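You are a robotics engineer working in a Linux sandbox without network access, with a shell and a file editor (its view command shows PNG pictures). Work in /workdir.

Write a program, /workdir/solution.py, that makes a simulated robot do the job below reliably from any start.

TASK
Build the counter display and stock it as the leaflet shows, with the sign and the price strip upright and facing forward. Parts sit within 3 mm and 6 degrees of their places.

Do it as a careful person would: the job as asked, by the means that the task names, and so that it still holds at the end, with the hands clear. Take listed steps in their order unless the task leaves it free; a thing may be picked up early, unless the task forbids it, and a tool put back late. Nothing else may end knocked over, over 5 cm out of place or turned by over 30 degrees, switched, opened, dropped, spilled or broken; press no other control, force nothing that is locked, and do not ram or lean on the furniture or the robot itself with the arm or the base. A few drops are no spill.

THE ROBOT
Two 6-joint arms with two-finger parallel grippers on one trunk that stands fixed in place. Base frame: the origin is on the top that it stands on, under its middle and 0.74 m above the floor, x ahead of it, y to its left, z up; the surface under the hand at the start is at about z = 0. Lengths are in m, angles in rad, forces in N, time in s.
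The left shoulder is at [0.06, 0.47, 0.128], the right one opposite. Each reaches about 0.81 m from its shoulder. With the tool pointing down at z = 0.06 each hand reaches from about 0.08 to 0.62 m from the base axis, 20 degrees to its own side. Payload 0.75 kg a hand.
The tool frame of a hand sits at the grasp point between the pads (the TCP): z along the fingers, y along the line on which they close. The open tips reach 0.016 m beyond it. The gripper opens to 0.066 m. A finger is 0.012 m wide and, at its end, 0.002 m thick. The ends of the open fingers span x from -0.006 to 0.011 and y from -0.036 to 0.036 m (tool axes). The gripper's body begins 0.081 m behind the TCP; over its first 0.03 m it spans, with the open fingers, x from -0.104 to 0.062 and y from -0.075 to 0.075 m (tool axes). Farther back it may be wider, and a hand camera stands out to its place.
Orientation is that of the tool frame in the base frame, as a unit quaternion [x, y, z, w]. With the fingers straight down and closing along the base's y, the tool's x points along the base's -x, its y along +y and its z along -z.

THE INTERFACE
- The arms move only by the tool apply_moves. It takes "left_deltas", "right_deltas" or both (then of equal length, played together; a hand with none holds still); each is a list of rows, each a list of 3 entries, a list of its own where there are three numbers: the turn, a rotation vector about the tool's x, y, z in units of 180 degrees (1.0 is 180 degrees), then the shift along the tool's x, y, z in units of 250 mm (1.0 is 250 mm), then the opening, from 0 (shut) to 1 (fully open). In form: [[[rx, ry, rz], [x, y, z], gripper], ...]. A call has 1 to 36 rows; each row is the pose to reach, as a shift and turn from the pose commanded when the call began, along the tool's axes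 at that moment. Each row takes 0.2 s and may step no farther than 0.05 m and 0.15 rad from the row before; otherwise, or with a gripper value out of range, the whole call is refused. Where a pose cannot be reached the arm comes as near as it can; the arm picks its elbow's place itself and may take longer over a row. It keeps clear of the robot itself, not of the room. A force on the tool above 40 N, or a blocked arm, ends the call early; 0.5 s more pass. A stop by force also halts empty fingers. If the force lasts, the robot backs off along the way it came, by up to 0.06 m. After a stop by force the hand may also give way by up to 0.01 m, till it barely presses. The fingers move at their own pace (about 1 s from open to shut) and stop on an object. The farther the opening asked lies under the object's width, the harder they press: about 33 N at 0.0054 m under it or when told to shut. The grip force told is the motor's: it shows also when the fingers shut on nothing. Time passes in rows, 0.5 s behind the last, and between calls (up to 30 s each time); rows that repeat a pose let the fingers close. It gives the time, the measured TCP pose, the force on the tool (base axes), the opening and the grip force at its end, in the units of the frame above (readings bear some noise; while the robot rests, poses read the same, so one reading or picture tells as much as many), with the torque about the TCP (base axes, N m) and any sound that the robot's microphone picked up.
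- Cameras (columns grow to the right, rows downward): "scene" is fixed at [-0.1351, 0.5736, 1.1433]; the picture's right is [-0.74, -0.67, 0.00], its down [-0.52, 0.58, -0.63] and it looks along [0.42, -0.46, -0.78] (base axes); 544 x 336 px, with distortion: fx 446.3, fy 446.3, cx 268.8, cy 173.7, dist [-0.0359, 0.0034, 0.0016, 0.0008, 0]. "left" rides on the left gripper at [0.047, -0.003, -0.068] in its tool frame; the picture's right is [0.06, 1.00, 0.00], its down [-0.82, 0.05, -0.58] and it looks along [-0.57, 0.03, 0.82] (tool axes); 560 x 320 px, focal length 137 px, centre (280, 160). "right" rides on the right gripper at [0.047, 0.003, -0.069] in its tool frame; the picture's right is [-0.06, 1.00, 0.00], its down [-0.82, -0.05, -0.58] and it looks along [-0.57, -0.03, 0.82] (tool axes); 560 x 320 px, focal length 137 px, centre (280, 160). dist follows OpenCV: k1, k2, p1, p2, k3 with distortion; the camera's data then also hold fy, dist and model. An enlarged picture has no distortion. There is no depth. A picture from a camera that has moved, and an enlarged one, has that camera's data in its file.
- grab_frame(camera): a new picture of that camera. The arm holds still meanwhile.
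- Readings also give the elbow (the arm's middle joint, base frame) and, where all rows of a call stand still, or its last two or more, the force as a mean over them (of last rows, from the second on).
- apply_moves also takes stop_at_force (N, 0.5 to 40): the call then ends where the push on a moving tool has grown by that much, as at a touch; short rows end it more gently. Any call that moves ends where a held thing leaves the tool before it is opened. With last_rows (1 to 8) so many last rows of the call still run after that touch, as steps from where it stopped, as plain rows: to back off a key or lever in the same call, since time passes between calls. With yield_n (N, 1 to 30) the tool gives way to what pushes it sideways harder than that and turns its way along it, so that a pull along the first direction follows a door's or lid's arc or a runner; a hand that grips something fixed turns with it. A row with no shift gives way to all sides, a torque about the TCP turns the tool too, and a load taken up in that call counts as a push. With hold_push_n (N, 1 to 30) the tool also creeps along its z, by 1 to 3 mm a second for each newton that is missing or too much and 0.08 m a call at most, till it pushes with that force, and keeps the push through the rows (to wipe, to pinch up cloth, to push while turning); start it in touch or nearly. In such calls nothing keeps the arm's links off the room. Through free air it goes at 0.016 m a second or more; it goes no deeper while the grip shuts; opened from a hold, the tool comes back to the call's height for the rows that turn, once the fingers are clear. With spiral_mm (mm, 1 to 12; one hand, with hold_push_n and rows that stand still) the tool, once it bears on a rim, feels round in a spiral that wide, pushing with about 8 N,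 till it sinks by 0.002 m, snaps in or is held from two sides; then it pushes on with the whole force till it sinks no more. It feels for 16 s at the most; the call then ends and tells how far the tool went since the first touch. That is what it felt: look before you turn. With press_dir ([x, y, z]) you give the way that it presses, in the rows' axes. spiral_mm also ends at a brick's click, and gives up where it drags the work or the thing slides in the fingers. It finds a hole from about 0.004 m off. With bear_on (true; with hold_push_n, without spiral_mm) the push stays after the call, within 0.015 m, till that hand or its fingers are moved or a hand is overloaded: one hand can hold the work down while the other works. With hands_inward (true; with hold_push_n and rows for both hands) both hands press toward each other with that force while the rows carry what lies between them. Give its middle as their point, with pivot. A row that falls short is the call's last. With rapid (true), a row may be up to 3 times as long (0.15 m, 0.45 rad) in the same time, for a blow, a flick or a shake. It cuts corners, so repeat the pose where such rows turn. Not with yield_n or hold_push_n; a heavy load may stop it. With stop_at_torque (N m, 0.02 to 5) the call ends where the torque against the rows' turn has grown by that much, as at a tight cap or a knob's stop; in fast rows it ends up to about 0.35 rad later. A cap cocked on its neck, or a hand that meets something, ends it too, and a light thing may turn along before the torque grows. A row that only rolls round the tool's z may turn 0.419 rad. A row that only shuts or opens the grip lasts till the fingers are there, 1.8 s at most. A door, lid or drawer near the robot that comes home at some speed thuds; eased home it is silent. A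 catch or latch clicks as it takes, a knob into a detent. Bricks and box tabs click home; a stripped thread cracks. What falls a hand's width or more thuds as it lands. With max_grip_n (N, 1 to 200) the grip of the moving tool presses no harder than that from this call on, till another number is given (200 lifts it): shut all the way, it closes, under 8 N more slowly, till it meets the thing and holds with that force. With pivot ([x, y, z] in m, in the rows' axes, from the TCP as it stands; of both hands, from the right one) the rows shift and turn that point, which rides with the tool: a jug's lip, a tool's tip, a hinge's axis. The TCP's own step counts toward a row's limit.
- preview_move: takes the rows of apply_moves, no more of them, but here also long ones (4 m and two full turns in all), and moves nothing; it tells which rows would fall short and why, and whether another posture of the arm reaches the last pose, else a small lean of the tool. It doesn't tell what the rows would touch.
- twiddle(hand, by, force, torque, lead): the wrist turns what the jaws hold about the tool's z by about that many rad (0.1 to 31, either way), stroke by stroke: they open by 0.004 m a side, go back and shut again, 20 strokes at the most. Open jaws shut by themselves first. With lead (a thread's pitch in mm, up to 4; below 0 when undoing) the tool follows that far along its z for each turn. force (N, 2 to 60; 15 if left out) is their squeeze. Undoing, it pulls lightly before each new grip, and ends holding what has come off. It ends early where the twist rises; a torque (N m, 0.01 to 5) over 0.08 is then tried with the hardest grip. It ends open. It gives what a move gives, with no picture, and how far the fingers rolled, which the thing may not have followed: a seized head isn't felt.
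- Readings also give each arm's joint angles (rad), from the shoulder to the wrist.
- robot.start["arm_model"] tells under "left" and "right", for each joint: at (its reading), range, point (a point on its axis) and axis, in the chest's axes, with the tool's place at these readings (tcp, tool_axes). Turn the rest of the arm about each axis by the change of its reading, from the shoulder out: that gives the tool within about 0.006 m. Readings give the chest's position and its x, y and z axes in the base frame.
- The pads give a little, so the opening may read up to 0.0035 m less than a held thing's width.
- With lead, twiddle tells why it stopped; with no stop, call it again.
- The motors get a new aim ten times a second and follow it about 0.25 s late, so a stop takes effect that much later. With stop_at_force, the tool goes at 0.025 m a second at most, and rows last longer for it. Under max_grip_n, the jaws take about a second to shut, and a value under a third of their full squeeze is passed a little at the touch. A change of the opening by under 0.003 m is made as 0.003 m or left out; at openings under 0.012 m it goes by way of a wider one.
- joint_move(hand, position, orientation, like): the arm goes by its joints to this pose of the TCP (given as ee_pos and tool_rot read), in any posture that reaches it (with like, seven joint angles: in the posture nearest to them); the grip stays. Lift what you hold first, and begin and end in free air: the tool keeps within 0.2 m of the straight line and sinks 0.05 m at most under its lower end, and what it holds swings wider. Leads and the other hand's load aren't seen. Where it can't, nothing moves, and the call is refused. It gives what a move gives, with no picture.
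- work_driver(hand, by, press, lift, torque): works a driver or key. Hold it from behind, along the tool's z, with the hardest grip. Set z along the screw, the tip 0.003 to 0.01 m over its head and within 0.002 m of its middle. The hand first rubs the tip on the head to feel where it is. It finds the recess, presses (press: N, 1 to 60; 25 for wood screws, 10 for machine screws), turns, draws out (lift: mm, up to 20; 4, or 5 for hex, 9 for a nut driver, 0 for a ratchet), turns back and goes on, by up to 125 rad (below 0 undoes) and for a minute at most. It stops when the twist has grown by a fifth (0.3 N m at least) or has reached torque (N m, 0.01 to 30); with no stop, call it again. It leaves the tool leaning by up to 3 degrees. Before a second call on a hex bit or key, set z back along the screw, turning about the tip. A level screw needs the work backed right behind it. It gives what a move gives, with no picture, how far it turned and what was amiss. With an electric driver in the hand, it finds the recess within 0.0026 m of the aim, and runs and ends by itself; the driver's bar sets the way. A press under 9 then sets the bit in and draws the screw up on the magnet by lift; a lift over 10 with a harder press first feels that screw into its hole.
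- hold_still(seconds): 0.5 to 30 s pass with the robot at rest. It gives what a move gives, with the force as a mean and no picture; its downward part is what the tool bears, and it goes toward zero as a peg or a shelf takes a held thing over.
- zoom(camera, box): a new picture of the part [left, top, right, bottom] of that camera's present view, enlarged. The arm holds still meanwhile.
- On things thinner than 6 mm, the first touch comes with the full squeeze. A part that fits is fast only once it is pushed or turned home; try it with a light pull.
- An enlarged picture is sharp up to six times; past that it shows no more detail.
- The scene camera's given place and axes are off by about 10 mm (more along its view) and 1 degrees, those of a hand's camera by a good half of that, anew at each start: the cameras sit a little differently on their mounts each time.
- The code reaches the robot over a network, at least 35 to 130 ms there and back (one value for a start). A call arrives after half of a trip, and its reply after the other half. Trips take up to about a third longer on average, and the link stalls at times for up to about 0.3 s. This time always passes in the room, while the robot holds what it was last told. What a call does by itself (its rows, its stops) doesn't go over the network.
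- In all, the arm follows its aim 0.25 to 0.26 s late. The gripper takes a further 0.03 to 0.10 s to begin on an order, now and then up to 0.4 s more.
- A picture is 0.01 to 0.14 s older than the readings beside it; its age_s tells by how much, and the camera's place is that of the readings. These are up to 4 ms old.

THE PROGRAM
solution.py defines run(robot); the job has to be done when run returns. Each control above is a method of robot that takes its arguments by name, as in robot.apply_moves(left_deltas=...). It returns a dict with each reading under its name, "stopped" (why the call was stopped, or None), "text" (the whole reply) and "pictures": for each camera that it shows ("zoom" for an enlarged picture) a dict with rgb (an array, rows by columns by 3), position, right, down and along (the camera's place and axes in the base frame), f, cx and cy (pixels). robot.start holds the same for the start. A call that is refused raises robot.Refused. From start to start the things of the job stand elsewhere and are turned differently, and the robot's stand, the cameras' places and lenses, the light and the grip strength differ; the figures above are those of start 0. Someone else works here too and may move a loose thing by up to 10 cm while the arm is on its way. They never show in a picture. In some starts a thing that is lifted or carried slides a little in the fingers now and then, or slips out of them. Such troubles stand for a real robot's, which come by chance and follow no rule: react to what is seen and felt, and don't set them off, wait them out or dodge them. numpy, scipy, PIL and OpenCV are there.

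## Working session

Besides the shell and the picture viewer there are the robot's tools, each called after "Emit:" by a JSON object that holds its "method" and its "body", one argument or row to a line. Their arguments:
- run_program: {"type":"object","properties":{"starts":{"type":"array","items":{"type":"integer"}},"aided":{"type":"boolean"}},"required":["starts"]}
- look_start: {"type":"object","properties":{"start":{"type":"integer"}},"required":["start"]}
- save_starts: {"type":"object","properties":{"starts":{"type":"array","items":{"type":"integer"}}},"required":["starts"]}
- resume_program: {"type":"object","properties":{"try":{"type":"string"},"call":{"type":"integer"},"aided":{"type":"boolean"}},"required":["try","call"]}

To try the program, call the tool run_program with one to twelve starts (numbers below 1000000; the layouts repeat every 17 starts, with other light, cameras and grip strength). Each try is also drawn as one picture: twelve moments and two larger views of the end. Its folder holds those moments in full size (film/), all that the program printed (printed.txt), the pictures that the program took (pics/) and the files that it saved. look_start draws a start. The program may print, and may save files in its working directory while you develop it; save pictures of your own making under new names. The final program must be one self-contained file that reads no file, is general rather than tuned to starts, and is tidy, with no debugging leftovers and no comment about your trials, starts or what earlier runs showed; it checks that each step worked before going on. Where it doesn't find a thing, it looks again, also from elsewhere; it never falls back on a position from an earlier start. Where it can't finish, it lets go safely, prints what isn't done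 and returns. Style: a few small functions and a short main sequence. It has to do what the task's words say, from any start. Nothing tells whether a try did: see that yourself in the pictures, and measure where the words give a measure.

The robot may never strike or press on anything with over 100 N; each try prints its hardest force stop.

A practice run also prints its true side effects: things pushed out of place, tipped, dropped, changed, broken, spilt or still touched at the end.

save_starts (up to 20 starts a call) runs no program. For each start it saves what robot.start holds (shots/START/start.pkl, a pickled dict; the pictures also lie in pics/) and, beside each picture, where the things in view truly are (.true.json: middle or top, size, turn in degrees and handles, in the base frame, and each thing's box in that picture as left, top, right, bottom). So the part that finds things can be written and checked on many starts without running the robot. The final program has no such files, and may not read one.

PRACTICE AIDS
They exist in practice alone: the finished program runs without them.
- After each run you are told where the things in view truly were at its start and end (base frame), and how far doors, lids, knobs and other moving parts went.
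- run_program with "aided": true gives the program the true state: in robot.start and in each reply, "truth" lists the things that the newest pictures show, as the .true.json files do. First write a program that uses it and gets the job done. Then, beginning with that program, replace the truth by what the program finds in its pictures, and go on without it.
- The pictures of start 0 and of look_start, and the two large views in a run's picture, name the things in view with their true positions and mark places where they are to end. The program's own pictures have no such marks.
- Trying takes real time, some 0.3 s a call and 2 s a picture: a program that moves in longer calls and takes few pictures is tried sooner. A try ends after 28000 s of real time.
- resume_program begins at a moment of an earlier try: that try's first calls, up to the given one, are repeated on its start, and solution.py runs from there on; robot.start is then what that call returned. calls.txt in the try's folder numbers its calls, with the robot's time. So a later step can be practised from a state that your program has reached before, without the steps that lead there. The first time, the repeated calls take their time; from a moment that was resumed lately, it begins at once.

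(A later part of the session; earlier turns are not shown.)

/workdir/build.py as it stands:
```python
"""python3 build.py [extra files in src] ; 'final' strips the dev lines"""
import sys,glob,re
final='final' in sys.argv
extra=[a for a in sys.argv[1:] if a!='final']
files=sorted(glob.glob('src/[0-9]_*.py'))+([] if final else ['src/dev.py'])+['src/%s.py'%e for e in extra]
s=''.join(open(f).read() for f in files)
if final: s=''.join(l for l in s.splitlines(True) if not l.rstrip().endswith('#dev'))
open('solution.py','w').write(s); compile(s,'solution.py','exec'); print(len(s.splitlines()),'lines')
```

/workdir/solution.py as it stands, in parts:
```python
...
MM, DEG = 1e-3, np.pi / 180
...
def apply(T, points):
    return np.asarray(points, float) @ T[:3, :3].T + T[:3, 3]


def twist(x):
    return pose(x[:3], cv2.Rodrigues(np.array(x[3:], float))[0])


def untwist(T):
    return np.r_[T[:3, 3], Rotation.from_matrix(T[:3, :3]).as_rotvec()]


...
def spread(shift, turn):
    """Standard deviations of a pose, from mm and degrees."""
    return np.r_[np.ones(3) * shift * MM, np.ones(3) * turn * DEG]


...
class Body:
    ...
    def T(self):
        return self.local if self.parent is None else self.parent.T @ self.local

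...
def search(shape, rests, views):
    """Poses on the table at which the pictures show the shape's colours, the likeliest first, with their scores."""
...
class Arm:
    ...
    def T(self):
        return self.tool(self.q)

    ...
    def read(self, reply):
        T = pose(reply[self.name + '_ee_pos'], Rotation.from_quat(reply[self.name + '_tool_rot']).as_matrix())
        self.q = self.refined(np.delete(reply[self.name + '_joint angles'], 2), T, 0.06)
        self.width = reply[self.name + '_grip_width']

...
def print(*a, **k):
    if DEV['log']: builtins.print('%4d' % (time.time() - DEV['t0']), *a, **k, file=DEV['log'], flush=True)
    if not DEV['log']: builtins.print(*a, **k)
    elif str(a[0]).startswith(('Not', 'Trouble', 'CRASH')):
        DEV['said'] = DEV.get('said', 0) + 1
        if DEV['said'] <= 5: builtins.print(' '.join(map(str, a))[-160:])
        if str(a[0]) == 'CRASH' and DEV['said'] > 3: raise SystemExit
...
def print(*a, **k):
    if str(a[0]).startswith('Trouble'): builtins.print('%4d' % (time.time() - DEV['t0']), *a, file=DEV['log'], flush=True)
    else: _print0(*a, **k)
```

```bash
cd /workdir; python3 build.py >/dev/null; python3 - <<'EOF'
exec(open('solution.py').read())
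import re,glob
rows=[]
for r in sorted(glob.glob('runs/0[23]*/log.txt')):
    L=open(r).read().split('\n'); grp=[]; T=None; last=None
    for l in L:
        m=re.search(r'== (.*?) (left|right) [\d.]+ direct.*?tilt (\S+) \[(.*?)\]',l)
        if m: last=m[1]; pt=np.array(m[4].split(),float); tilt=m[3]
        if ' grip ' in l and last: T=np.eye(4); steps=[]
        m=re.search(r'held (\d+) \[(.*?) \| (.*?)\] ([a-z ]+?) (\d\.\d\d)',l)
        if m: grp.append((float(m[5])-0.06*(m[1]!='0'),np.array((m[2]+' '+m[3]).split(),float)))
        elif grp and T is not None:
            s,x=max(grp,key=lambda g:g[0]); grp=[]; T=T@twist(x*spread(1,1)); steps.append((apply(T,pt*MM)/MM-pt))
        else: grp=[]
        if 'heights' in l and T is not None:
            rows.append((last.split()[-1],r[5:-8],pt,tilt,steps[0],steps[-1],untwist(T)[3:]/DEG)); T=None
for key in ('side','board','strip','sign','spray','jar'):
    d=np.array([r[5][2] for r in rows if r[0]==key]); print(key,len(d),'net dz at pinch: pct',np.percentile(d,[0,1,3,10,50,90,100]).round(1))
S=[r for r in rows if r[0]=='sign']
for y in (0,25,50,75):
    for t in sorted({r[3] for r in S if r[2][1]==y}):
        A=[r for r in S if r[2][1]==y and r[3]==t]; print(y,t,len(A),'first',np.mean([r[4] for r in A],0).round(1),'net',np.mean([r[5] for r in A],0).round(1),'min',np.min([r[5][2] for r in A]).round(1),'rx',np.mean([r[6][0] for r in A]).round(1))
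EOF
grep -h '== sign' runs/024_start1/log.txt runs/026_start2/log.txt runs/031_start106/log.txt
```

```text
side 268 net dz at pinch: pct [-11.   -6.1  -4.1  -1.3  -0.2   1.2   6.5]
board 175 net dz at pinch: pct [-6.8 -4.5 -3.6 -1.  -0.1  0.6 11.1]
strip 86 net dz at pinch: pct [-5.1 -3.  -2.6 -1.5  0.2  1.4  7.1]
sign 90 net dz at pinch: pct [-17.2  -6.8  -5.   -1.6   0.4   1.9  13.2]
spray 340 net dz at pinch: pct [-14.2  -2.8  -1.1   0.1   1.4   3.   12.7]
jar 311 net dz at pinch: pct [-8.9 -4.2 -3.  -0.7  0.4  2.1  4.6]
0 -10 9 first [-0.4  2.5 -4.3] net [-0.2 -0.4  0.2] min -0.8 rx -0.1
0 -20 11 first [-0.6  4.5 -6.1] net [-0.3  0.4  0.5] min -0.5 rx 0.9
0 -30 8 first [-0.1  0.1 -2.8] net [-0.1  0.9  0.9] min -0.1 rx -0.2
0 -40 37 first [-0.4 -0.  -2.9] net [-0.3  0.9 -0.4] min -17.2 rx 0.2
25 -40 5 first [-0.2  1.3 -3.4] net [-0.4  1.3 -1.3] min -5.6 rx -0.2
25 -50 19 first [-0.1  0.  -2. ] net [-0.3  1.7  0. ] min -5.5 rx 0.3
75 40 1 first [-0.1 -0.3 -0.1] net [-0.2  0.9 13.2] min 13.2 rx 4.2
 804 == sign left 0.74 direct 0.74 tilt -50 [ 0. 25. 76.] None
 915 == sign left 1.34 direct 1.34 tilt 40 [ 0. 75. 76.] None
 787 == sign left 0.16 direct 0.16 tilt -30 [ 0.  0. 76.] None
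1933 == sign left 0.67 direct 0.67 tilt -50 [ 0. 25. 76.] None
```

```bash
cd /workdir; grep -n -E 'Trouble|==|EXP| ! |  at |truth|set down| grip ' runs/031_start105/log.txt | sed -n '/EXP drop orange/,$p' | cut -d: -f2- | cut -c1-170 | grep -v -E 'at (spray|teal|red)' | head -50
```

```text
4949 EXP drop orange jar at 0.41 [0.371 0.1   0.264]
4952 Trouble: EXP slip, width 0.0000
4957    truth orange balm jar [0.449, 0.109, 0.018] 111.0 89 [-0.007, 0.043]
5093   at orange jar (array([0.181, 0.032, 0.016]), 'up 0.00')
5093   at purple jar (array([-0.007, -0.46 ,  0.013]), 'up 1.00')
5174 == orange jar left 6.34 direct inf tilt -90 [ 0.  0. 25.] [0.426 0.124 0.02 ]
5211 grip 0.0344 [0.9 0.8 0.9 | -0.1 -0.1 0.1]
5239 set down [-3.7 -0.3 -0.1 | 0.1 -0.1 -0.2]
5349 == orange jar left 2.81 direct 4.05 tilt 50 [ 0.  0. 25.] [0.065 0.242 0.001]
5371 Trouble: the orange jar is not where it was
5376    truth orange balm jar [0.444, 0.146, 0.018] -22.0 89 [-0.007, 0.043]
5516   at orange jar (array([0.172, 0.066, 0.017]), 'up 0.72')
5516   at purple jar (array([-0.007, -0.461,  0.012]), 'up 1.00')
5541 == orange jar left 2.02 direct 2.02 tilt -30 [ 0.  0. 25.] None
5562 Trouble: the orange jar is not where it was
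5568    truth orange balm jar [0.444, 0.146, 0.018] -22.0 89 [-0.007, 0.043]
5675   at orange jar (array([0.175, 0.065, 0.011]), 'up 0.56')
5675   at purple jar (array([-0.007, -0.461,  0.011]), 'up 1.00')
5780 == orange jar left 3.63 direct inf tilt 60 [ 0.  0. 25.] [0.435 0.179 0.002]
5805 Trouble: the left hand does not get down to the orange jar
5812    truth orange balm jar [0.444, 0.146, 0.018] -22.0 89 [-0.007, 0.043]
5903   at orange jar (array([0.172, 0.067, 0.016]), 'up -0.06')
5903   at purple jar (array([-0.007, -0.461,  0.011]), 'up 1.00')
5914 == teal jar right 1.89 direct 1.89 tilt -20 [ 0.  0. 25.] None
5931 grip 0.0349 [-0.2 0.3 1.4 | -0.0 0.1 0.2]
5991 == purple jar right 0.76 direct 0.76 tilt -20 [ 0.  0. 25.] None
6011 grip 0.0349 [0.1 -0.3 0.7 | -0.2 0.1 -0.1]
6115 ! [] [ 1.366  0.344  1.908 -1.491  0.775 -1.131] [ 1.335  0.428  1.936 -1.426  0.77  -1.133]
6115 Trouble: the right arm was stopped: stopped in row 20 (right hand): the force on the tool passed its limit at 40 N (the readings are from after the stop); the comman
6123    truth orange balm jar [0.444, 0.146, 0.018] -22.0 89 [-0.007, 0.043]
6159 Trouble: there is no clear way for the right arm
6185    truth orange balm jar [0.444, 0.146, 0.018] -22.0 89 [-0.007, 0.043]
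6220 Trouble: there is no clear way for the right arm
6247    truth orange balm jar [0.444, 0.146, 0.018] -22.0 89 [-0.007, 0.043]
6267 Trouble: there is no clear way for the right arm
6289    truth orange balm jar [0.444, 0.146, 0.018] -22.0 89 [-0.007, 0.043]
6314 Trouble: there is no clear way for the right arm
6344    truth orange balm jar [0.444, 0.146, 0.018] -22.0 89 [-0.007, 0.043]
6367 Trouble: there is no clear way for the right arm
6395    truth orange balm jar [0.444, 0.146, 0.018] -22.0 89 [-0.007, 0.043]
6397 Trouble: there is no room to stand the purple jar on the table
6399 Trouble: there is no room to stand the purple jar on the table
6422 Trouble: there is no clear way for the right arm
```

View /workdir/runs/031_start105/film.png

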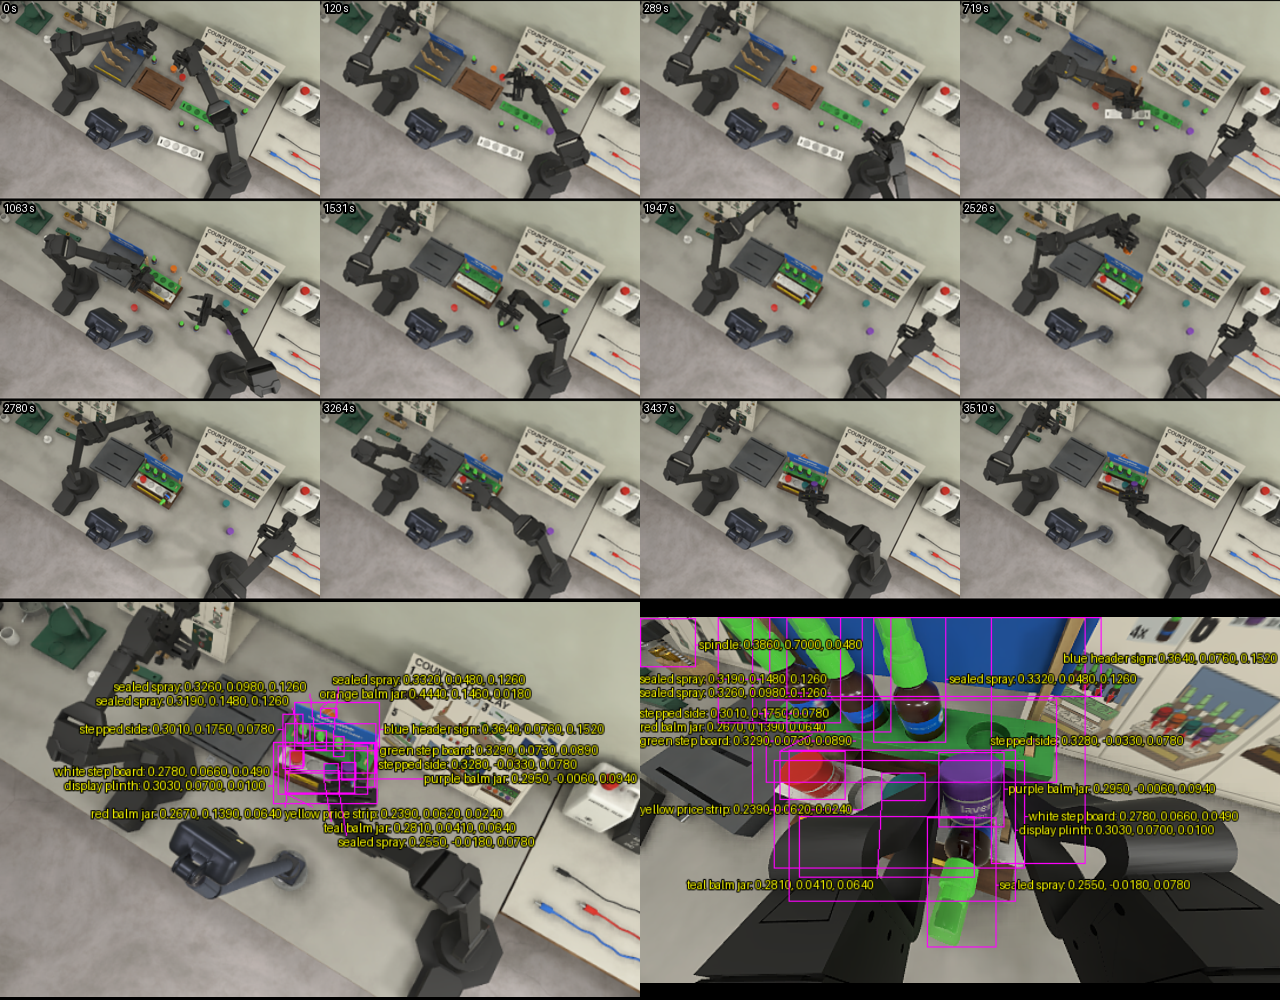

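```bash
cd /workdir; python3 - <<'EOF'
import re,glob,numpy as np
rows={}
for r in sorted(glob.glob('runs/0[23][0158]*/log.txt')):
    L=open(r).read().split('\n'); last=None; cur=[]; looks=[]; up={}
    for l in L:
        m=re.search(r'truth (\w+) step board \[.*?\] \S+ (\d+)',l)
        if m: up[m[1]]=int(m[2])
        m=re.search(r'== (.*?) (left|right) [\d.]+ direct.*?\[(.*?)\]',l)
        if m: last=m[1]; looks=[]; wall=m[3].split()[-1]=='13.'
        m=re.search(r'pick look (\S+)',l)
        if m: cur.append(float(m[1]))
        if re.search(r'#\d+pick',l):
            looks.append(max(cur)); cur=[]
            if len(looks)==3 and last and 'board' in last: rows.setdefault((last,wall,up.get(last.split()[0],0)>100),[]).append(looks[:])
for k,v in sorted(rows.items()):
    v=np.array(v); print(k,len(v),'best of 3: ',np.sort(v.max(1))[:7] if not k[2] else v.max(1), 'min',v.min(0))
EOF
```

```text
('green board', False, False) 73 best of 3:  [0.66 0.77 0.8  0.81 0.83 0.83 0.84] min [0.66 0.65 0.62]
('green board', False, True) 6 best of 3:  [0.34 0.39 0.45 0.4  0.34 0.36] min [0.28 0.29 0.34]
('green board', True, False) 6 best of 3:  [0.56 0.8  0.9  0.97 0.98 0.99] min [0.47 0.53 0.56]
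('green board', True, True) 6 best of 3:  [0.49 0.5  0.47 0.45 0.47 0.46] min [0.43 0.44 0.43]
('white board', False, False) 74 best of 3:  [0.29 0.29 0.35 0.36 0.46 0.85 0.86] min [0.29 0.25 0.2 ]
('white board', False, True) 1 best of 3:  [0.34] min [0.34 0.34 0.34]
('white board', True, False) 18 best of 3:  [0.5  0.52 0.54 0.62 0.63 0.68 0.69] min [0.47 0.46 0.46]
('white board', True, True) 3 best of 3:  [0.51 0.52 0.49] min [0.42 0.46 0.49]
```

```bash
cd /workdir && cat src/4_arm.py && cat src/7_job.py
```

```text
# ---------------------------------------------------------------- the arms

UPPER_ARM, FOREARM, HAND, OPEN = np.array([0.05955, 0, 0.3]), 0.3, 0.1997, 0.066
CAMERA_PLACE = np.array([47, 2.8, -68.5]) * MM
LIMITS = np.array([[-1.12, -1.7, 0.48, -2.95, 0.35, -2.95], [1.328, 1.12, 2.95, 2.95, 2.08, 2.95]])
STOPS = np.r_[1.335, np.full(5, np.pi)]
# how far the joints' zeros, the arm's base and the camera's mount may be off
ERRORS = np.r_[np.full(6, 0.03), spread((40, 40, 6), (0.6, 0.6, 4)), spread((7, 7, 12), 0.6)]


def finger_balls():
    """Balls that fill one finger: x, y from its inner face, z, radius (mm)."""
    balls = []
    for z in (14.5, 11, 7, 2, -4, -11, -20, -31, -44, -60, -76):
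        back = min(16 - z, 71)
        inner, outer, wide = 0.25 + 0.095 * back, 1.85 + 0.41 * back, 5 + 0.32 * back
        radius = max(1.2, (outer - inner) / 2)
        across = 2.7 - 0.04 * back + np.linspace(radius - wide, wide - radius, 4)
        balls += [(x, outer - radius, z, radius) for x in across]
    return np.array(balls) * MM


FINGER = finger_balls()
GRIPPER = MM * np.array([(x, y, -106, 31) for x in (-18, 10) for y in (-54, -18, 18, 54)] + [
    (52, 0, -86, 24), (30, 0, -112, 28), (-96, 0, -123, 42), (-58, 0, -123, 36), (0, 0, -150, 48), (0, 0, -190, 48)])


def hand_balls(T, width):
    fingers = [(FINGER + [0, width / 2, 0, 0]) * [1, sign, 1, 1] for sign in (1, -1)]
    balls = np.vstack([*fingers, GRIPPER])
    return np.c_[apply(T, balls[:, :3]), balls[:, 3]]


def from_shoulder(q, sign=1):
    """The tool's pose in this posture, with the shoulder as the origin."""
    swing = rz(sign * q[0])
    forearm = swing @ ry(q[1] + q[2])
    R = forearm @ rz(sign * q[3]) @ ry(q[4]) @ rz(sign * q[5])
    return pose(swing @ ry(q[1]) @ UPPER_ARM + FOREARM * forearm[:, 2] + HAND * R[:, 2], R)


def cramped(q):
    """By how much the hand comes too near to its own arm's foot or upper arm."""
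    if q[2] < 2.2:
        return -1
    hand = hand_balls(from_shoulder(np.r_[0, q[1:]]), OPEN)
    to_foot = norm(np.maximum(0, np.c_[norm(hand[:, :2], axis=1) - 0.086, hand[:, 2] + 0.057]), axis=1)
    to_arm = cdist(hand[:, :3], np.outer(np.linspace(0, 0.13, 5), ry(q[1])[:, 2])).min(1)
    return (hand[:, 3] + np.maximum(0.038 - to_foot, 0.064 - to_arm)).max()


def allowed(q, slack=0):
    in_range = (q > LIMITS[0] - slack) & (q < np.minimum(LIMITS[1] + slack, STOPS))
    return in_range.all() and cramped(q) < 0.2 * slack


def camera_pose(picture):
    U, _, V = np.linalg.svd(np.stack([picture['right'], picture['down'], picture['along']], 1))
    return pose(picture['position'], U @ V)


class Arm:
    """One arm: its geometry with the errors found by calibration, and moves that allow for the joints' friction."""

    def __init__(self, robot, name):
        self.robot, self.name, self.sign = robot, name, 1 if name == 'right' else -1
        model, picture = robot.start['arm_model'][name], robot.start['pictures'][name]
        self.shoulder = np.array(model['point'][1]) + [0, 0, robot.start['chest position'][2]]
        tool, camera = self.forward(np.delete(model['at'], 2)), camera_pose(picture)
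        self.mount = pose(CAMERA_PLACE * [1, self.sign, 1], tool[:3, :3].T @ camera[:3, :3])
        self.camera_shift = tool @ self.mount @ inv(camera)
        self.white, self.focal = table_colour(picture['rgb'][:160]), picture['f']
        self.lag = np.array([[-2, 2, -2, -3, -2, -2], [2, 38, 13, 4, 4, 4]]) * 1e-3
        self.sightings, self.opening, self.in_step, self.base = [], OPEN, False, Body(None)
        self.set_errors(np.zeros(18))
        self.read(robot.start)
        self.aim = self.q.copy()

    def set_errors(self, errors):
        self.errors, self.offsets = errors, errors[:6]
        self.base.local, self.eye = twist(errors[6:12]), self.mount @ twist(errors[12:])

    def forward(self, q):
        return pose(self.shoulder) @ from_shoulder(q, self.sign)

    def tool(self, q):
        return self.base.T @ self.forward(q + self.offsets)

    @property
    def T(self):
        return self.tool(self.q)

    def joints(self, T):
        """The joint readings at which the tool truly has this pose; the elbow straightens if it is too far."""
        T = inv(self.base.T) @ T
        wrist, upper = T[:3, 3] - HAND * T[:3, 2] - self.shoulder, norm(UPPER_ARM)
        swing, crook = np.arctan2(wrist[1], wrist[0]), np.arctan2(UPPER_ARM[0], UPPER_ARM[2])
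        bend = np.arccos(np.clip((wrist @ wrist - upper ** 2 - FOREARM ** 2) / (2 * upper * FOREARM), -1, 1))
        lift = np.arctan2(norm(wrist[:2]), wrist[2]) - np.arctan2(np.sin(bend), upper / FOREARM + np.cos(bend))
        M = (rz(swing) @ ry(lift + bend)).T @ T[:3, :3]
        return np.array([self.sign * swing, lift - crook, bend + crook, self.sign * np.arctan2(M[1, 2], M[0, 2]),
                         np.arccos(np.clip(M[2, 2], -1, 1)), self.sign * np.arctan2(M[2, 1], -M[2, 0])]) - self.offsets

    def balls(self, q, width):
        """Balls that fill the hand and the links in this posture."""
        T, upper = self.tool(q), rz(self.sign * q[0]) @ ry(q[1]) @ UPPER_ARM
        shoulder, elbow = apply(self.base.T, [self.shoulder, self.shoulder + upper])
        links = np.vstack([np.linspace(T[:3, 3] - HAND * T[:3, 2], elbow, 7), np.linspace(elbow, shoulder, 6)[1:4]])
        return np.vstack([hand_balls(T, width), np.c_[links, np.full(len(links), 0.048)]])

    def refined(self, q, T, turn_error):
        """The rounded joint readings, made finer by a tool pose that was read with them."""
        def gap(q):
            return untwist(inv(T) @ self.forward(q)) / spread(0.1, turn_error)
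        J = np.stack([(gap(q + 1e-6 * e) - gap(q)) / 1e-6 for e in np.eye(6)], 1)
        return q - np.linalg.solve(J.T @ J + np.eye(6) / 5e-4 ** 2, J.T @ gap(q))

    def read(self, reply):
        T = pose(reply[self.name + '_ee_pos'], Rotation.from_quat(reply[self.name + '_tool_rot']).as_matrix())
        self.q = self.refined(np.delete(reply[self.name + '_joint angles'], 2), T, 0.06)
        self.width = reply[self.name + '_grip_width']

    def read_camera(self, picture):
        self.q = self.refined(self.q, self.camera_shift @ camera_pose(picture) @ inv(self.mount), 0.012)

    def trail(self, q):
        """By how much the joints trail their aim, going up and going down; the shoulder's grows with the reach."""
        reach = norm((self.forward(q) @ [0, 0, -HAND / 2, 1])[:2] - self.shoulder[:2])
        return self.lag + np.outer([0.02, 0.075], np.eye(6)[1]) * (reach - 0.5)

    def get_in_step(self):
        """Makes the robot's commanded pose the one that is reckoned with here (in free air only)."""
        T = self.forward(self.aim)
        place, turn = T[:3, 3].tolist(), Rotation.from_matrix(T[:3, :3]).as_quat().tolist()
        with contextlib.suppress(self.robot.Refused):
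            self.read(self.robot.joint_move(hand=self.name, position=place, orientation=turn,
                                            like=np.insert(self.aim, 2, 0).tolist()))
            self.in_step = True

    def rows(self, a, b):
        x = untwist(inv(self.forward(a)) @ self.forward(b))
        return int(max(norm(x[:3]) / 0.044, norm(x[3:]) / 0.13)) + 1

    def send(self, aims, **options):
        """Aims at these postures in turn, with more between them where a step would be too long."""
        aims = np.minimum(aims, STOPS)
        aims = [q for a, b in zip([self.aim, *aims], aims) for q in np.linspace(a, b, self.rows(a, b) + 1)[1:]]
        for first in range(0, len(aims), 36):
            part, back = aims[first:first + 36], inv(self.forward(self.aim))
            steps = [untwist(back @ self.forward(q)) for q in part]
            rows = [[(x[3:] / np.pi).tolist(), (x[:3] / 0.25).tolist(), self.opening / OPEN] for x in steps]
            try:
                reply = self.robot.apply_moves(**{self.name + '_deltas': rows}, **options)
            except self.robot.Refused as refusal:
                raise Trouble(f'a move of the {self.name} arm was refused: {refusal}')
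            self.read(reply)
            DEV['force'] = reply.get(self.name + '_gripper_force')  #dev
            self.aim = part[-1]
            if reply['stopped'] or 'out of reach' in reply['text']:
                self.aim, self.in_step = self.q - self.trail(self.q).mean(0), False
                print('!', [v for k, v in reply.items() if 'reach' in k], self.q, part[-1])  #dev
                why = reply['stopped'] or 'out of reach'
                raise (Slip if 'left the tool' in why else Trouble)(f'the {self.name} arm was stopped: {why}')

    def follow(self, path, free=True):
        """Goes through these joint readings, aiming past each by what the joints trail; learns that in free air.
        Where a joint turns back, its slack is first taken up gently."""
        aims, at, aim, way, run = [], self.q, self.aim, np.zeros(6), np.zeros(6)
        for q in path:
            moves, sign = np.abs(q - at) > 6e-4, np.sign(q - at)
            run = np.where(moves, run * (sign == way) + np.abs(q - at), run)
            trail = np.where(sign > 0, *self.trail(q))
            taut = np.where(moves, at - trail, aim)
            aims += list(np.linspace(aim, taut, int(np.abs(taut - aim).max() / 0.015) + 1)[1:])
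            aim = np.where(moves, q - trail, aim)
            at, way = np.where(moves, q, at), np.where(moves, sign, way)
            aims.append(aim)
        self.send(aims + aims[-1:])
        DEV.setdefault('moves', []).append(dict(arm=self.name, q=self.q, aim=self.aim, way=way, run=run, want=path[-1], path=np.array(path), free=free, held=self.opening == 0))  #dev
        for j in np.flatnonzero(run > 0.008) if free else ():
            back = int(way[j] < 0)
            self.lag[back, j] += (0.5 if j in (1, 2) else 0.2) * (self.q[j] - self.aim[j] - self.trail(self.q)[back, j])

    def line(self, A, B, step=0.02):
        x = untwist(inv(A) @ B)
        count = int(max(norm(x[:3]) / step, norm(x[3:]) / 0.08)) + 1
        return [self.joints(A @ twist(x * (k + 1) / count)) for k in range(count)]

    def swing(self, a, b, step=0.028):
        """The straight way between two postures, in even steps of the tool."""
        share = np.linspace(0, 1, 13)
        tools = [self.forward(a + (b - a) * s) for s in share]
        moves = [untwist(inv(A) @ B) for A, B in zip(tools, tools[1:])]
        length = np.cumsum([0] + [max(norm(x[:3]) / step, norm(x[3:]) / 0.09, 1e-6) for x in moves])
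        return [a + (b - a) * s for s in np.interp(np.linspace(0, length[-1], int(length[-1]) + 2)[1:], length, share)]

    def go(self, T, step=0.02, free=True):
        self.follow(self.line(self.T, T, step), free)

    def settle(self, T):
        """Makes up for what the tool has stayed behind; tells whether it is near enough then."""
        for tolerance in (1.5, 2, 2, 2.5, 3, 3.5, 4, 4.5):
            if norm((self.T - T)[:3, 3]) > tolerance * MM:
                self.go(T)
        return norm((self.T - T)[:3, 3]) < 5 * MM

    def jaws(self, opening, force=200):
        self.opening = float(np.clip(opening, 0, OPEN))
        self.send([self.aim], max_grip_n=force)

    def rise(self, height):
        """Goes straight up, as far as the joints allow."""
        way = self.line(self.T, raised(self.T, height), 0.01)
        path = list(itertools.takewhile(lambda q: allowed(q, 0.022), way))
        if path:
            self.follow(path)

    def calibrate(self, camera, covariance):
        """Adds a sighting of the camera's pose, and fits the joints' offsets, the arm's base and the camera's mount
        to all of them but one that is far off."""
        def misses(errors):
            self.set_errors(errors)
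            seen = [weight @ untwist(inv(self.tool(q) @ self.eye) @ T) for q, T, weight in self.sightings]
            return np.concatenate([errors / ERRORS, *seen])

        weight = np.linalg.cholesky(inv(covariance + np.diag(spread(0.4, 0.12) ** 2))).T
        self.sightings.append((self.q, camera, weight))
        solution = least_squares(misses, self.errors, x_scale=ERRORS, loss='soft_l1', f_scale=2)
        off = norm(misses(solution.x)[18:].reshape(-1, 6), axis=1)
        print('  off', off.round(1))  #dev
        if len(off) > 5 and off.max() > 12:
            del self.sightings[off.argmax()]


# ---------------------------------------------------------------- handling the parts

CLEAR, HOVER, GAPE = 0.05, 8 * MM, 16 * MM
SLIDE = spread(np.array([6, 0.3, 6]), np.array([0.5, 10, 0.5]))


def station(arm, T, rise, opening, obstacles, slack=0):
    """What it costs to bring the tool straight down to a pose; infinite where that can't be done."""
    postures = []
    for height in np.linspace(rise, 0, 4):
        postures.append(arm.joints(raised(T, height)))
        if not allowed(postures[-1], slack) or np.abs(postures[-1] - postures[0]).max() > 1:
            return np.inf
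    gap = min(obstacles.gap(arm.balls(q, opening)) for q in postures)
    return np.inf if gap < -1.5 * MM - 0.1 * slack else max(map(strain, postures)) + 2 * max(0, 1 - gap / 0.008) ** 2


def best_turn(arm, thing, T, grasp, opening, obstacles, slack=0):
    """The cost of the grasp with the thing at that pose, and which of the thing's alike turns is best for it."""
    rise = max(CLEAR, thing.depth + 0.025)
    costs = [station(arm, T @ turn @ grasp, rise, opening, obstacles, slack) for turn in thing.alike]
    return min(costs), thing.alike[np.argmin(costs)]


def heights(thing, seat):
    """How far each point of the thing's foot is above where it belongs."""
    foot = thing.shape.points[thing.shape.points[:, 2] < 0.1 * MM]
    return (apply(thing.T, foot) - apply(seat, foot))[:, 2]


def aside(thing, seat):
    """How far the thing stands beside that place, however it may lean."""
    spine = np.outer(np.linspace(0, 2, 5), thing.shape.centre)
    return norm((apply(thing.T, spine) - apply(seat, spine))[:, :2], axis=1).min()


def sits(thing, seat):
    return aside(thing, seat) < (2 if thing.slides else 2.7) * MM and np.abs(heights(thing, seat)).max() < 4.5 * MM


class Builder(Surveyor):
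    """Takes the parts to their seats."""

    def seat_of(self, thing):
        """Where the thing's seat now is, going by what bears it."""
        shifts = [np.zeros(3)] * (not thing.supports)
        for support in thing.supports:
            points, rim = support.shape.points, thing.seat[:3, 3] + [0, 0, thing.depth]
            touch = np.clip(apply(inv(support.seat), rim), points.min(0), points.max(0))
            shifts.append(apply(support.T, touch) - apply(self.plinth.T @ support.seat, touch))
        return pose(np.mean(shifts, 0) * [1, 0.5 if thing.slides else 1, 0]) @ self.plinth.T @ thing.seat

    def plan(self, thing, start, end):
        """The cheapest way to move the thing between two poses with one grasp: its cost, the arm, the grasp, and
        the turn of the thing to which the grasp applies."""
        best, itself = (np.inf,), Obstacles([Body(raised(np.eye(4), 1), thing.shape)])
< truncated lines 294-428 >
...) if T is None else T
        self.park(self.other(arm))
        self.travel(arm, raised(T, 0.035) @ inv(thing.local))
        with contextlib.suppress(Trouble):
            self.fit_held(thing, [self.look(arm, thing.points(5))])
        arm.go(raised(T, 0.012) @ inv(thing.local), 0.008)
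        arm.go(raised(T, -4 * MM) @ inv(thing.local), 0.004, free=False)
        print('set down', dev_gap(T, thing.T))  #dev
        arm.jaws(thing.grasp.width + GAPE)
        thing.put(pose((thing.T - T)[:3, 3] * [1, 1, 0]) @ T)
        arm.rise(CLEAR)

    def watch(self, holder, thing):
        """Brings the free arm's camera to where it sees the held thing's foot broadside, and from another side than
        the holder's camera."""
        arm, foot, choices = self.other(holder), thing.T[:3, 3], []
        low = RANDOM.permutation(thing.points()[thing.shape.points[:, 2] < 0.03])[:40]
        length = np.linalg.svd(low - low.mean(0))[2][0] * (not thing.round)
        own = foot - (holder.T @ holder.eye)[:3, 3]
        for T, view in self.viewpoints(arm, [foot], (0.18, 0.33), (25, 80), 1500):
            way = foot - view.camera.T[:3, 3]
            angles = norm(np.cross(way, own)) / norm(way) / norm(own) * (1 - 0.9 * (way @ length / norm(way)) ** 2)
            shown = [view.shows(points, self.bodies()).mean() for points in (low, self.plinth.points(20))]
            choices.append((shown[0] * shown[1] ** 0.5 * angles / norm(way) ** 0.3, T))
        self.visit(arm, choices)

    def fit_held(self, thing, views, around={}):
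        """Finds how the thing sits in the fingers, along with the bodies and cameras around it; tries other turns
        and slides between the fingers if the first fit is poor."""
        arm = thing.parent
        pinch = Body(arm.T @ pose(PINCH))
        thing.put(thing.T, pinch)
        start, sought, results = (pinch.local, thing.local), [body for body in around if body.shape], []
        before = {b: b.local for b in sought}  #dev
        up, along = arm.T[2, :3], np.cross(arm.T[2, :3], (0, 1, 0))
        turns = [ry(a * DEG) for a in (0, 7, -7, 15, -15, 25, -25)] + [rx(6 * DEG), rx(-6 * DEG)]
        slides = [-10 * MM * up] + [slide * MM * along for slide in (12, -12, 24, -24)]
        for nudge in [pose(turn=turn) for turn in turns] + [pose(slide) for slide in slides]:
            pinch.local, thing.local = start[0] @ nudge, start[1]
            share, _ = fit(views, around | {pinch: SLIDE, thing: LOOSE}, [thing, *sought], self.bodies(),
                           (9, 6, 4, 2.5, 1.5, 1))
            results.append((share[thing] - 0.06 * bool(results), thing.T, [share[body] for body in sought]))
            print('  held', len(results) - 1, dev_gap(start[0] @ start[1], thing.T), *[f"{getattr(b, 'name', 'plinth')} {share[b]:.2f} {dev_gap(before[b], b.local) if b is self.plinth else ''}" for b in share])  #dev
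            around, sought = {}, []
            if share[thing] > 0.6:
                break
        share, T, _ = max(results, key=lambda result: result[0])
        thing.put(T if share > 0.2 else start[0] @ start[1], arm)
        dev_show(self, views, [thing, *before])  #dev
        if share <= 0.2 or np.median(results[0][2] or 1) < 0.3:
            raise Trouble(f'the {thing.name} or the display is not where it should be')

    def inspect(self, thing, arms):
        """Pictures of the thing and the display, and the cameras and bodies whose poses they are to settle."""
        views, foot = [], thing.points()[thing.shape.points[:, 2] < 0.04]
        for arm in arms:
            views.append(self.look(arm, np.vstack([self.plinth.points(5), thing.points(5)])))
            if thing.shape.radius < 0.1:
                views.append(self.look(arm, np.vstack([foot, foot - [0, 0, HOVER + 5 * MM]]), views[-1].camera))
        built = {t: LOOSE for t in self.things if t.done and not t.round}
        return views, {view.camera: CAMERA for view in views} | {self.plinth: on_table(self.plinth) / 4} | built

    def peck(self, arm, thing, seat, rim, wide):
        """Tries the opening lightly, a little to one side or the other, till the thing sinks in."""
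        for _ in range(3):
            T = pose(np.r_[RANDOM.normal(0, wide, 2), 0]) @ seat
            arm.go(raised(T, rim + 3 * MM) @ inv(thing.local), 0.005)
            above = dev_gap(raised(seat, rim), thing.T)  #dev
            arm.go(raised(T, rim - 4 * MM) @ inv(thing.local), 0.003, free=False)
            print('peck', above, dev_gap(raised(seat, rim), thing.T))  #dev
            if heights(thing, seat).mean() < rim - 2 * MM:
                return True
        return False

    def insert(self, arm, thing, seat, exact):
        """Works the thing down into its place, with both cameras telling how far it has got."""
        def lower(height, shift=(0, 0, 0), free=False):
            arm.go(pose(shift) @ raised(seat(), thing.drop + height) @ inv(thing.local), 0.004, free)

        last = np.inf
        for attempt in range(10):
            self.fit_held(thing, *self.inspect(thing, self.arms))
            height, low = heights(thing, seat()).max(), heights(thing, seat()).min()
            print('heights', (low / MM).round(1), (height / MM).round(1), dev_gap(seat(), thing.T))  #dev
            if height < thing.drop + min(2 + 0.25 * attempt, 3.5) * MM:
                if aside(thing, seat()) < (1.3 + 0.15 * attempt if exact else 6) * MM:
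                    return
                arm.go(raised(arm.T, 5 * MM))
                lower(4 * MM, free=True)
                lower(-1 * MM)
            elif low < thing.depth - 4 * MM < height - 1 * MM and not thing.supports:
                uphill = np.r_[thing.T[2, :2], 0] * (np.ptp(thing.shape.points, axis=0) > 0.01)
                shift = seat()[:3, :3] @ uphill / norm(uphill) * -3 * MM
                print('slide', shift)  #dev
                arm.go(pose(shift + (seat() - thing.T)[:3, 3] * [1, 1, 0]) @ arm.T, free=False)
                lower(-2 * MM, shift)
            elif height < min(thing.depth - 2 * MM, last - 1.5 * MM) or self.peck(
                    arm, thing, seat(), min(height, thing.depth), min(attempt, 5) * 0.12 * MM):
                lower(-1 * MM)
            last = height if height > thing.drop + 2 * MM else np.inf
        raise Trouble(f'the {thing.name} does not go in')

    def turn_for(self, thing, T):
        """The best of the alike turns in which the held thing can be let down to that pose, if there is one."""
        cost, turn = best_turn(thing.parent, thing, raised(T, thing.drop), inv(thing.local), thing.grasp.width,
                               self.obstacles(thing.parent, alone=True), slack=0.015)
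        return turn if cost < np.inf else None

    def carry(self, thing, T):
        """Brings the held thing over that pose, minding how it turns between the fingers; gives its alike turn."""
        arm, front = thing.parent, pose(self.plinth.T[:3, 0] * -thing.ahead)
        self.park(self.other(arm))
        for _ in range(4):
            held, turn = thing.local, self.turn_for(thing, T)
            if turn is not None:
                self.travel(arm, front @ front @ raised(T @ turn, thing.depth + 0.025) @ inv(held))
            elif thing.stands:
                break
            else:
                self.straighten(thing)
            self.fit_held(thing, [self.look(arm, thing.points(5))])
            if turn is not None and norm(untwist(inv(held) @ thing.local)[3:]) < 5 * DEG:
                arm.go(front @ raised(T @ turn, thing.depth + HOVER) @ inv(thing.local), 0.008)
                return turn
        raise Trouble(f'the {thing.name} can not be put in as it is held')

    def place(self, thing, stop, turn):
        """Lets the held thing down, so turned, into its seat or another slot; lets go, and sees where it rests."""
        def spot():
            return self.seat_of(thing) if stop is None else stop

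        arm = thing.parent
        self.watch(arm, thing)
        self.insert(arm, thing, lambda: spot() @ turn, thing.slides and stop is None)
        arm.jaws(thing.grasp.width + 5 * MM)
        thing.put(pose((thing.T - spot())[:3, 3] * [0.5, 0.5, 0]) @ spot(), self.plinth if stop is None else None)
        arm.rise(CLEAR)
        arm.jaws(OPEN)
        views, around = self.inspect(thing, self.arms)
        share, _ = fit(views, around | {thing: 2 * LOOSE}, [thing, *[body for body in around if body.shape]],
                       self.bodies(), (8, 5, 3, 1.5, 1))
        print('left', round(share[thing], 2), dev_gap(spot(), thing.T))  #dev
        dev_sign(self)  #dev
        dev_show(self, views, list(share))  #dev
        if share[thing] < 0.3:
            raise Trouble(f'the {thing.name} did not stay where it was put')

    def near_seat(self, thing):
        return thing.found and thing.parent not in self.arms and aside(thing, self.seat_of(thing)) < 0.015

    def review(self):
        """Looks at the display from two sides, and notes which parts sit in their places."""
        placed = list(filter(self.near_seat, self.things))
        points, views = np.vstack([body.points(12) for body in (self.plinth, *placed)]), []
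        for arm in self.arms:
            if not self.held_by(arm):
                self.park(self.other(arm))
                places = self.viewpoints(arm, [points.mean(0)], (0.22, 0.32), (30, 70), 400)
                self.visit(arm, [(view.shows(points, self.bodies()).mean(), T) for T, view in places])
                views.append(self.look(arm, points))
        for thing in placed:
            thing.put(thing.T, self.plinth)
        free = {view.camera: CAMERA for view in views} | dict.fromkeys(placed, LOOSE)
        free[self.plinth] = on_table(self.plinth) / 4
        share, _ = fit(views, free, [self.plinth, *placed], self.bodies(), (6, 4, 2.5, 1.5))
        print('review', *[f'{t.name} {share[t]:.2f} {dev_gap(self.seat_of(t), t.T)}' for t in placed], sep='\n      ')  #dev
        dev_show(self, views, list(share), 'review')  #dev
        dev_sign(self)  #dev
        for thing in placed[::-1]:
            bears = any(other.done and thing in other.supports for other in self.things)
            thing.found = bears or share[thing] > 0.2
            thing.done = bears or thing.found and sits(thing, self.seat_of(thing))
            thing.troubles += not thing.done

    def deliver(self, thing, stop):
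        """Takes the held thing to that stopover, or to its seat if there is none."""
        if stop is not None and thing.stands:
            turn = self.turn_for(thing, stop)
            self.set_down(thing, None if turn is None else stop @ turn)
        else:
            self.place(thing, stop, self.carry(thing, self.seat_of(thing) if stop is None else stop))

    def install(self, thing):
        """Brings the thing to its seat, by way of another place where one grasp will not do. If it is still in the
        hand after trouble, it is tried again or put back, in turns."""
        if not thing.found:
            raise Trouble(f'the {thing.name} has not been found')
        for _ in range(4):
            if thing.parent in self.arms:
                self.deliver(thing, thing.stop if thing.troubles % 2 else thing.home)
            else:
                plan, thing.stop = self.next_leg(thing)
                if thing.slides and self.near_seat(thing):
                    self.grip(thing, *plan)
                    self.place(thing, None, np.eye(4))
                else:
                    self.pick(thing, *plan)
                    self.deliver(thing, thing.stop)
            thing.done = sits(thing, self.seat_of(thing))
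            if thing.done:
                return
        raise Trouble(f'the {thing.name} does not come to sit right')

    def make_room(self, thing):
        """Sets a jar or spray aside now if it would be hard to get at once the display stands."""
        try:
            plan, stop = self.next_leg(thing)
        except Trouble:
            return
        if stop is not None:
            self.pick(thing, *plan)
            self.deliver(thing, stop)

    def back_off(self):
        """After trouble: notes what has left the fingers, and raises the hands clear."""
        reply = self.robot.hold_still(seconds=1)
        for arm in self.arms:
            arm.read(reply)
            for thing in self.held_by(arm):
                if arm.width < (thing.grasp.width - 1.2 * MM) / 2:
                    thing.lose()
            if not self.held_by(arm):
                arm.jaws(arm.width + 8 * MM)
            if arm.T[2, 3] < 0.23:
                arm.rise(0.06)
            if not self.held_by(arm):
                arm.jaws(OPEN)

    def held(self):
        return [thing for thing in self.things if thing.parent in self.arms]

    def to_do(self):
        """The parts that are still to be tried; only the one in a hand, if there is one."""
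        return [thing for thing in self.held() or self.things
                if not thing.done and thing.troubles < 6 and all(support.done for support in thing.supports)]

    def build(self):
        """Installs what is left to do, in the leaflet's order, and reviews the display."""
        for thing in self.held():
            if thing.stands:
                self.set_down(thing)
        if any(self.near_seat(thing) and not thing.done for thing in self.things):
            self.review()
        for thing in self.things[::-1]:
            if thing.round and thing.found and thing.troubles < 3 and not (thing.done or self.sign.done or self.held()):
                with thing.blamed():
                    self.make_room(thing)
        while self.to_do():
            thing = self.to_do()[0]
            with thing.blamed():
                self.install(thing)
            if not self.to_do():
                self.review()

    def finish(self):
        """Puts back what a hand still holds, and takes the hands away."""
        self.unseen = False
        for thing in self.held():
            attempt(self.deliver, thing, thing.home)
        for thing in self.held():
            attempt(self.set_down, thing)
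        for arm in self.arms:
            attempt(self.park, arm)


def attempt(step, *arguments):
    """Runs a step; tells whether it worked, and prints why if not."""
    try:
        step(*arguments)
        return True
    except Exception as trouble:
        print('Trouble:', trouble)
        if not isinstance(trouble, Trouble): print('CRASH', traceback.format_exc()[-900:])  #dev
        return False


def run(robot):
    job = Builder(robot)
    if any(attempt(job.get_ready) for _ in range(3)):
        for _ in range(20):
            if attempt(job.survey) and attempt(job.build):
                break
            attempt(job.back_off)
            dev_trouble(job)  #dev
        job.finish()
    for thing in job.things:
        if not thing.done:
            print(f'Not done: the {thing.name} is not in its place.')
```

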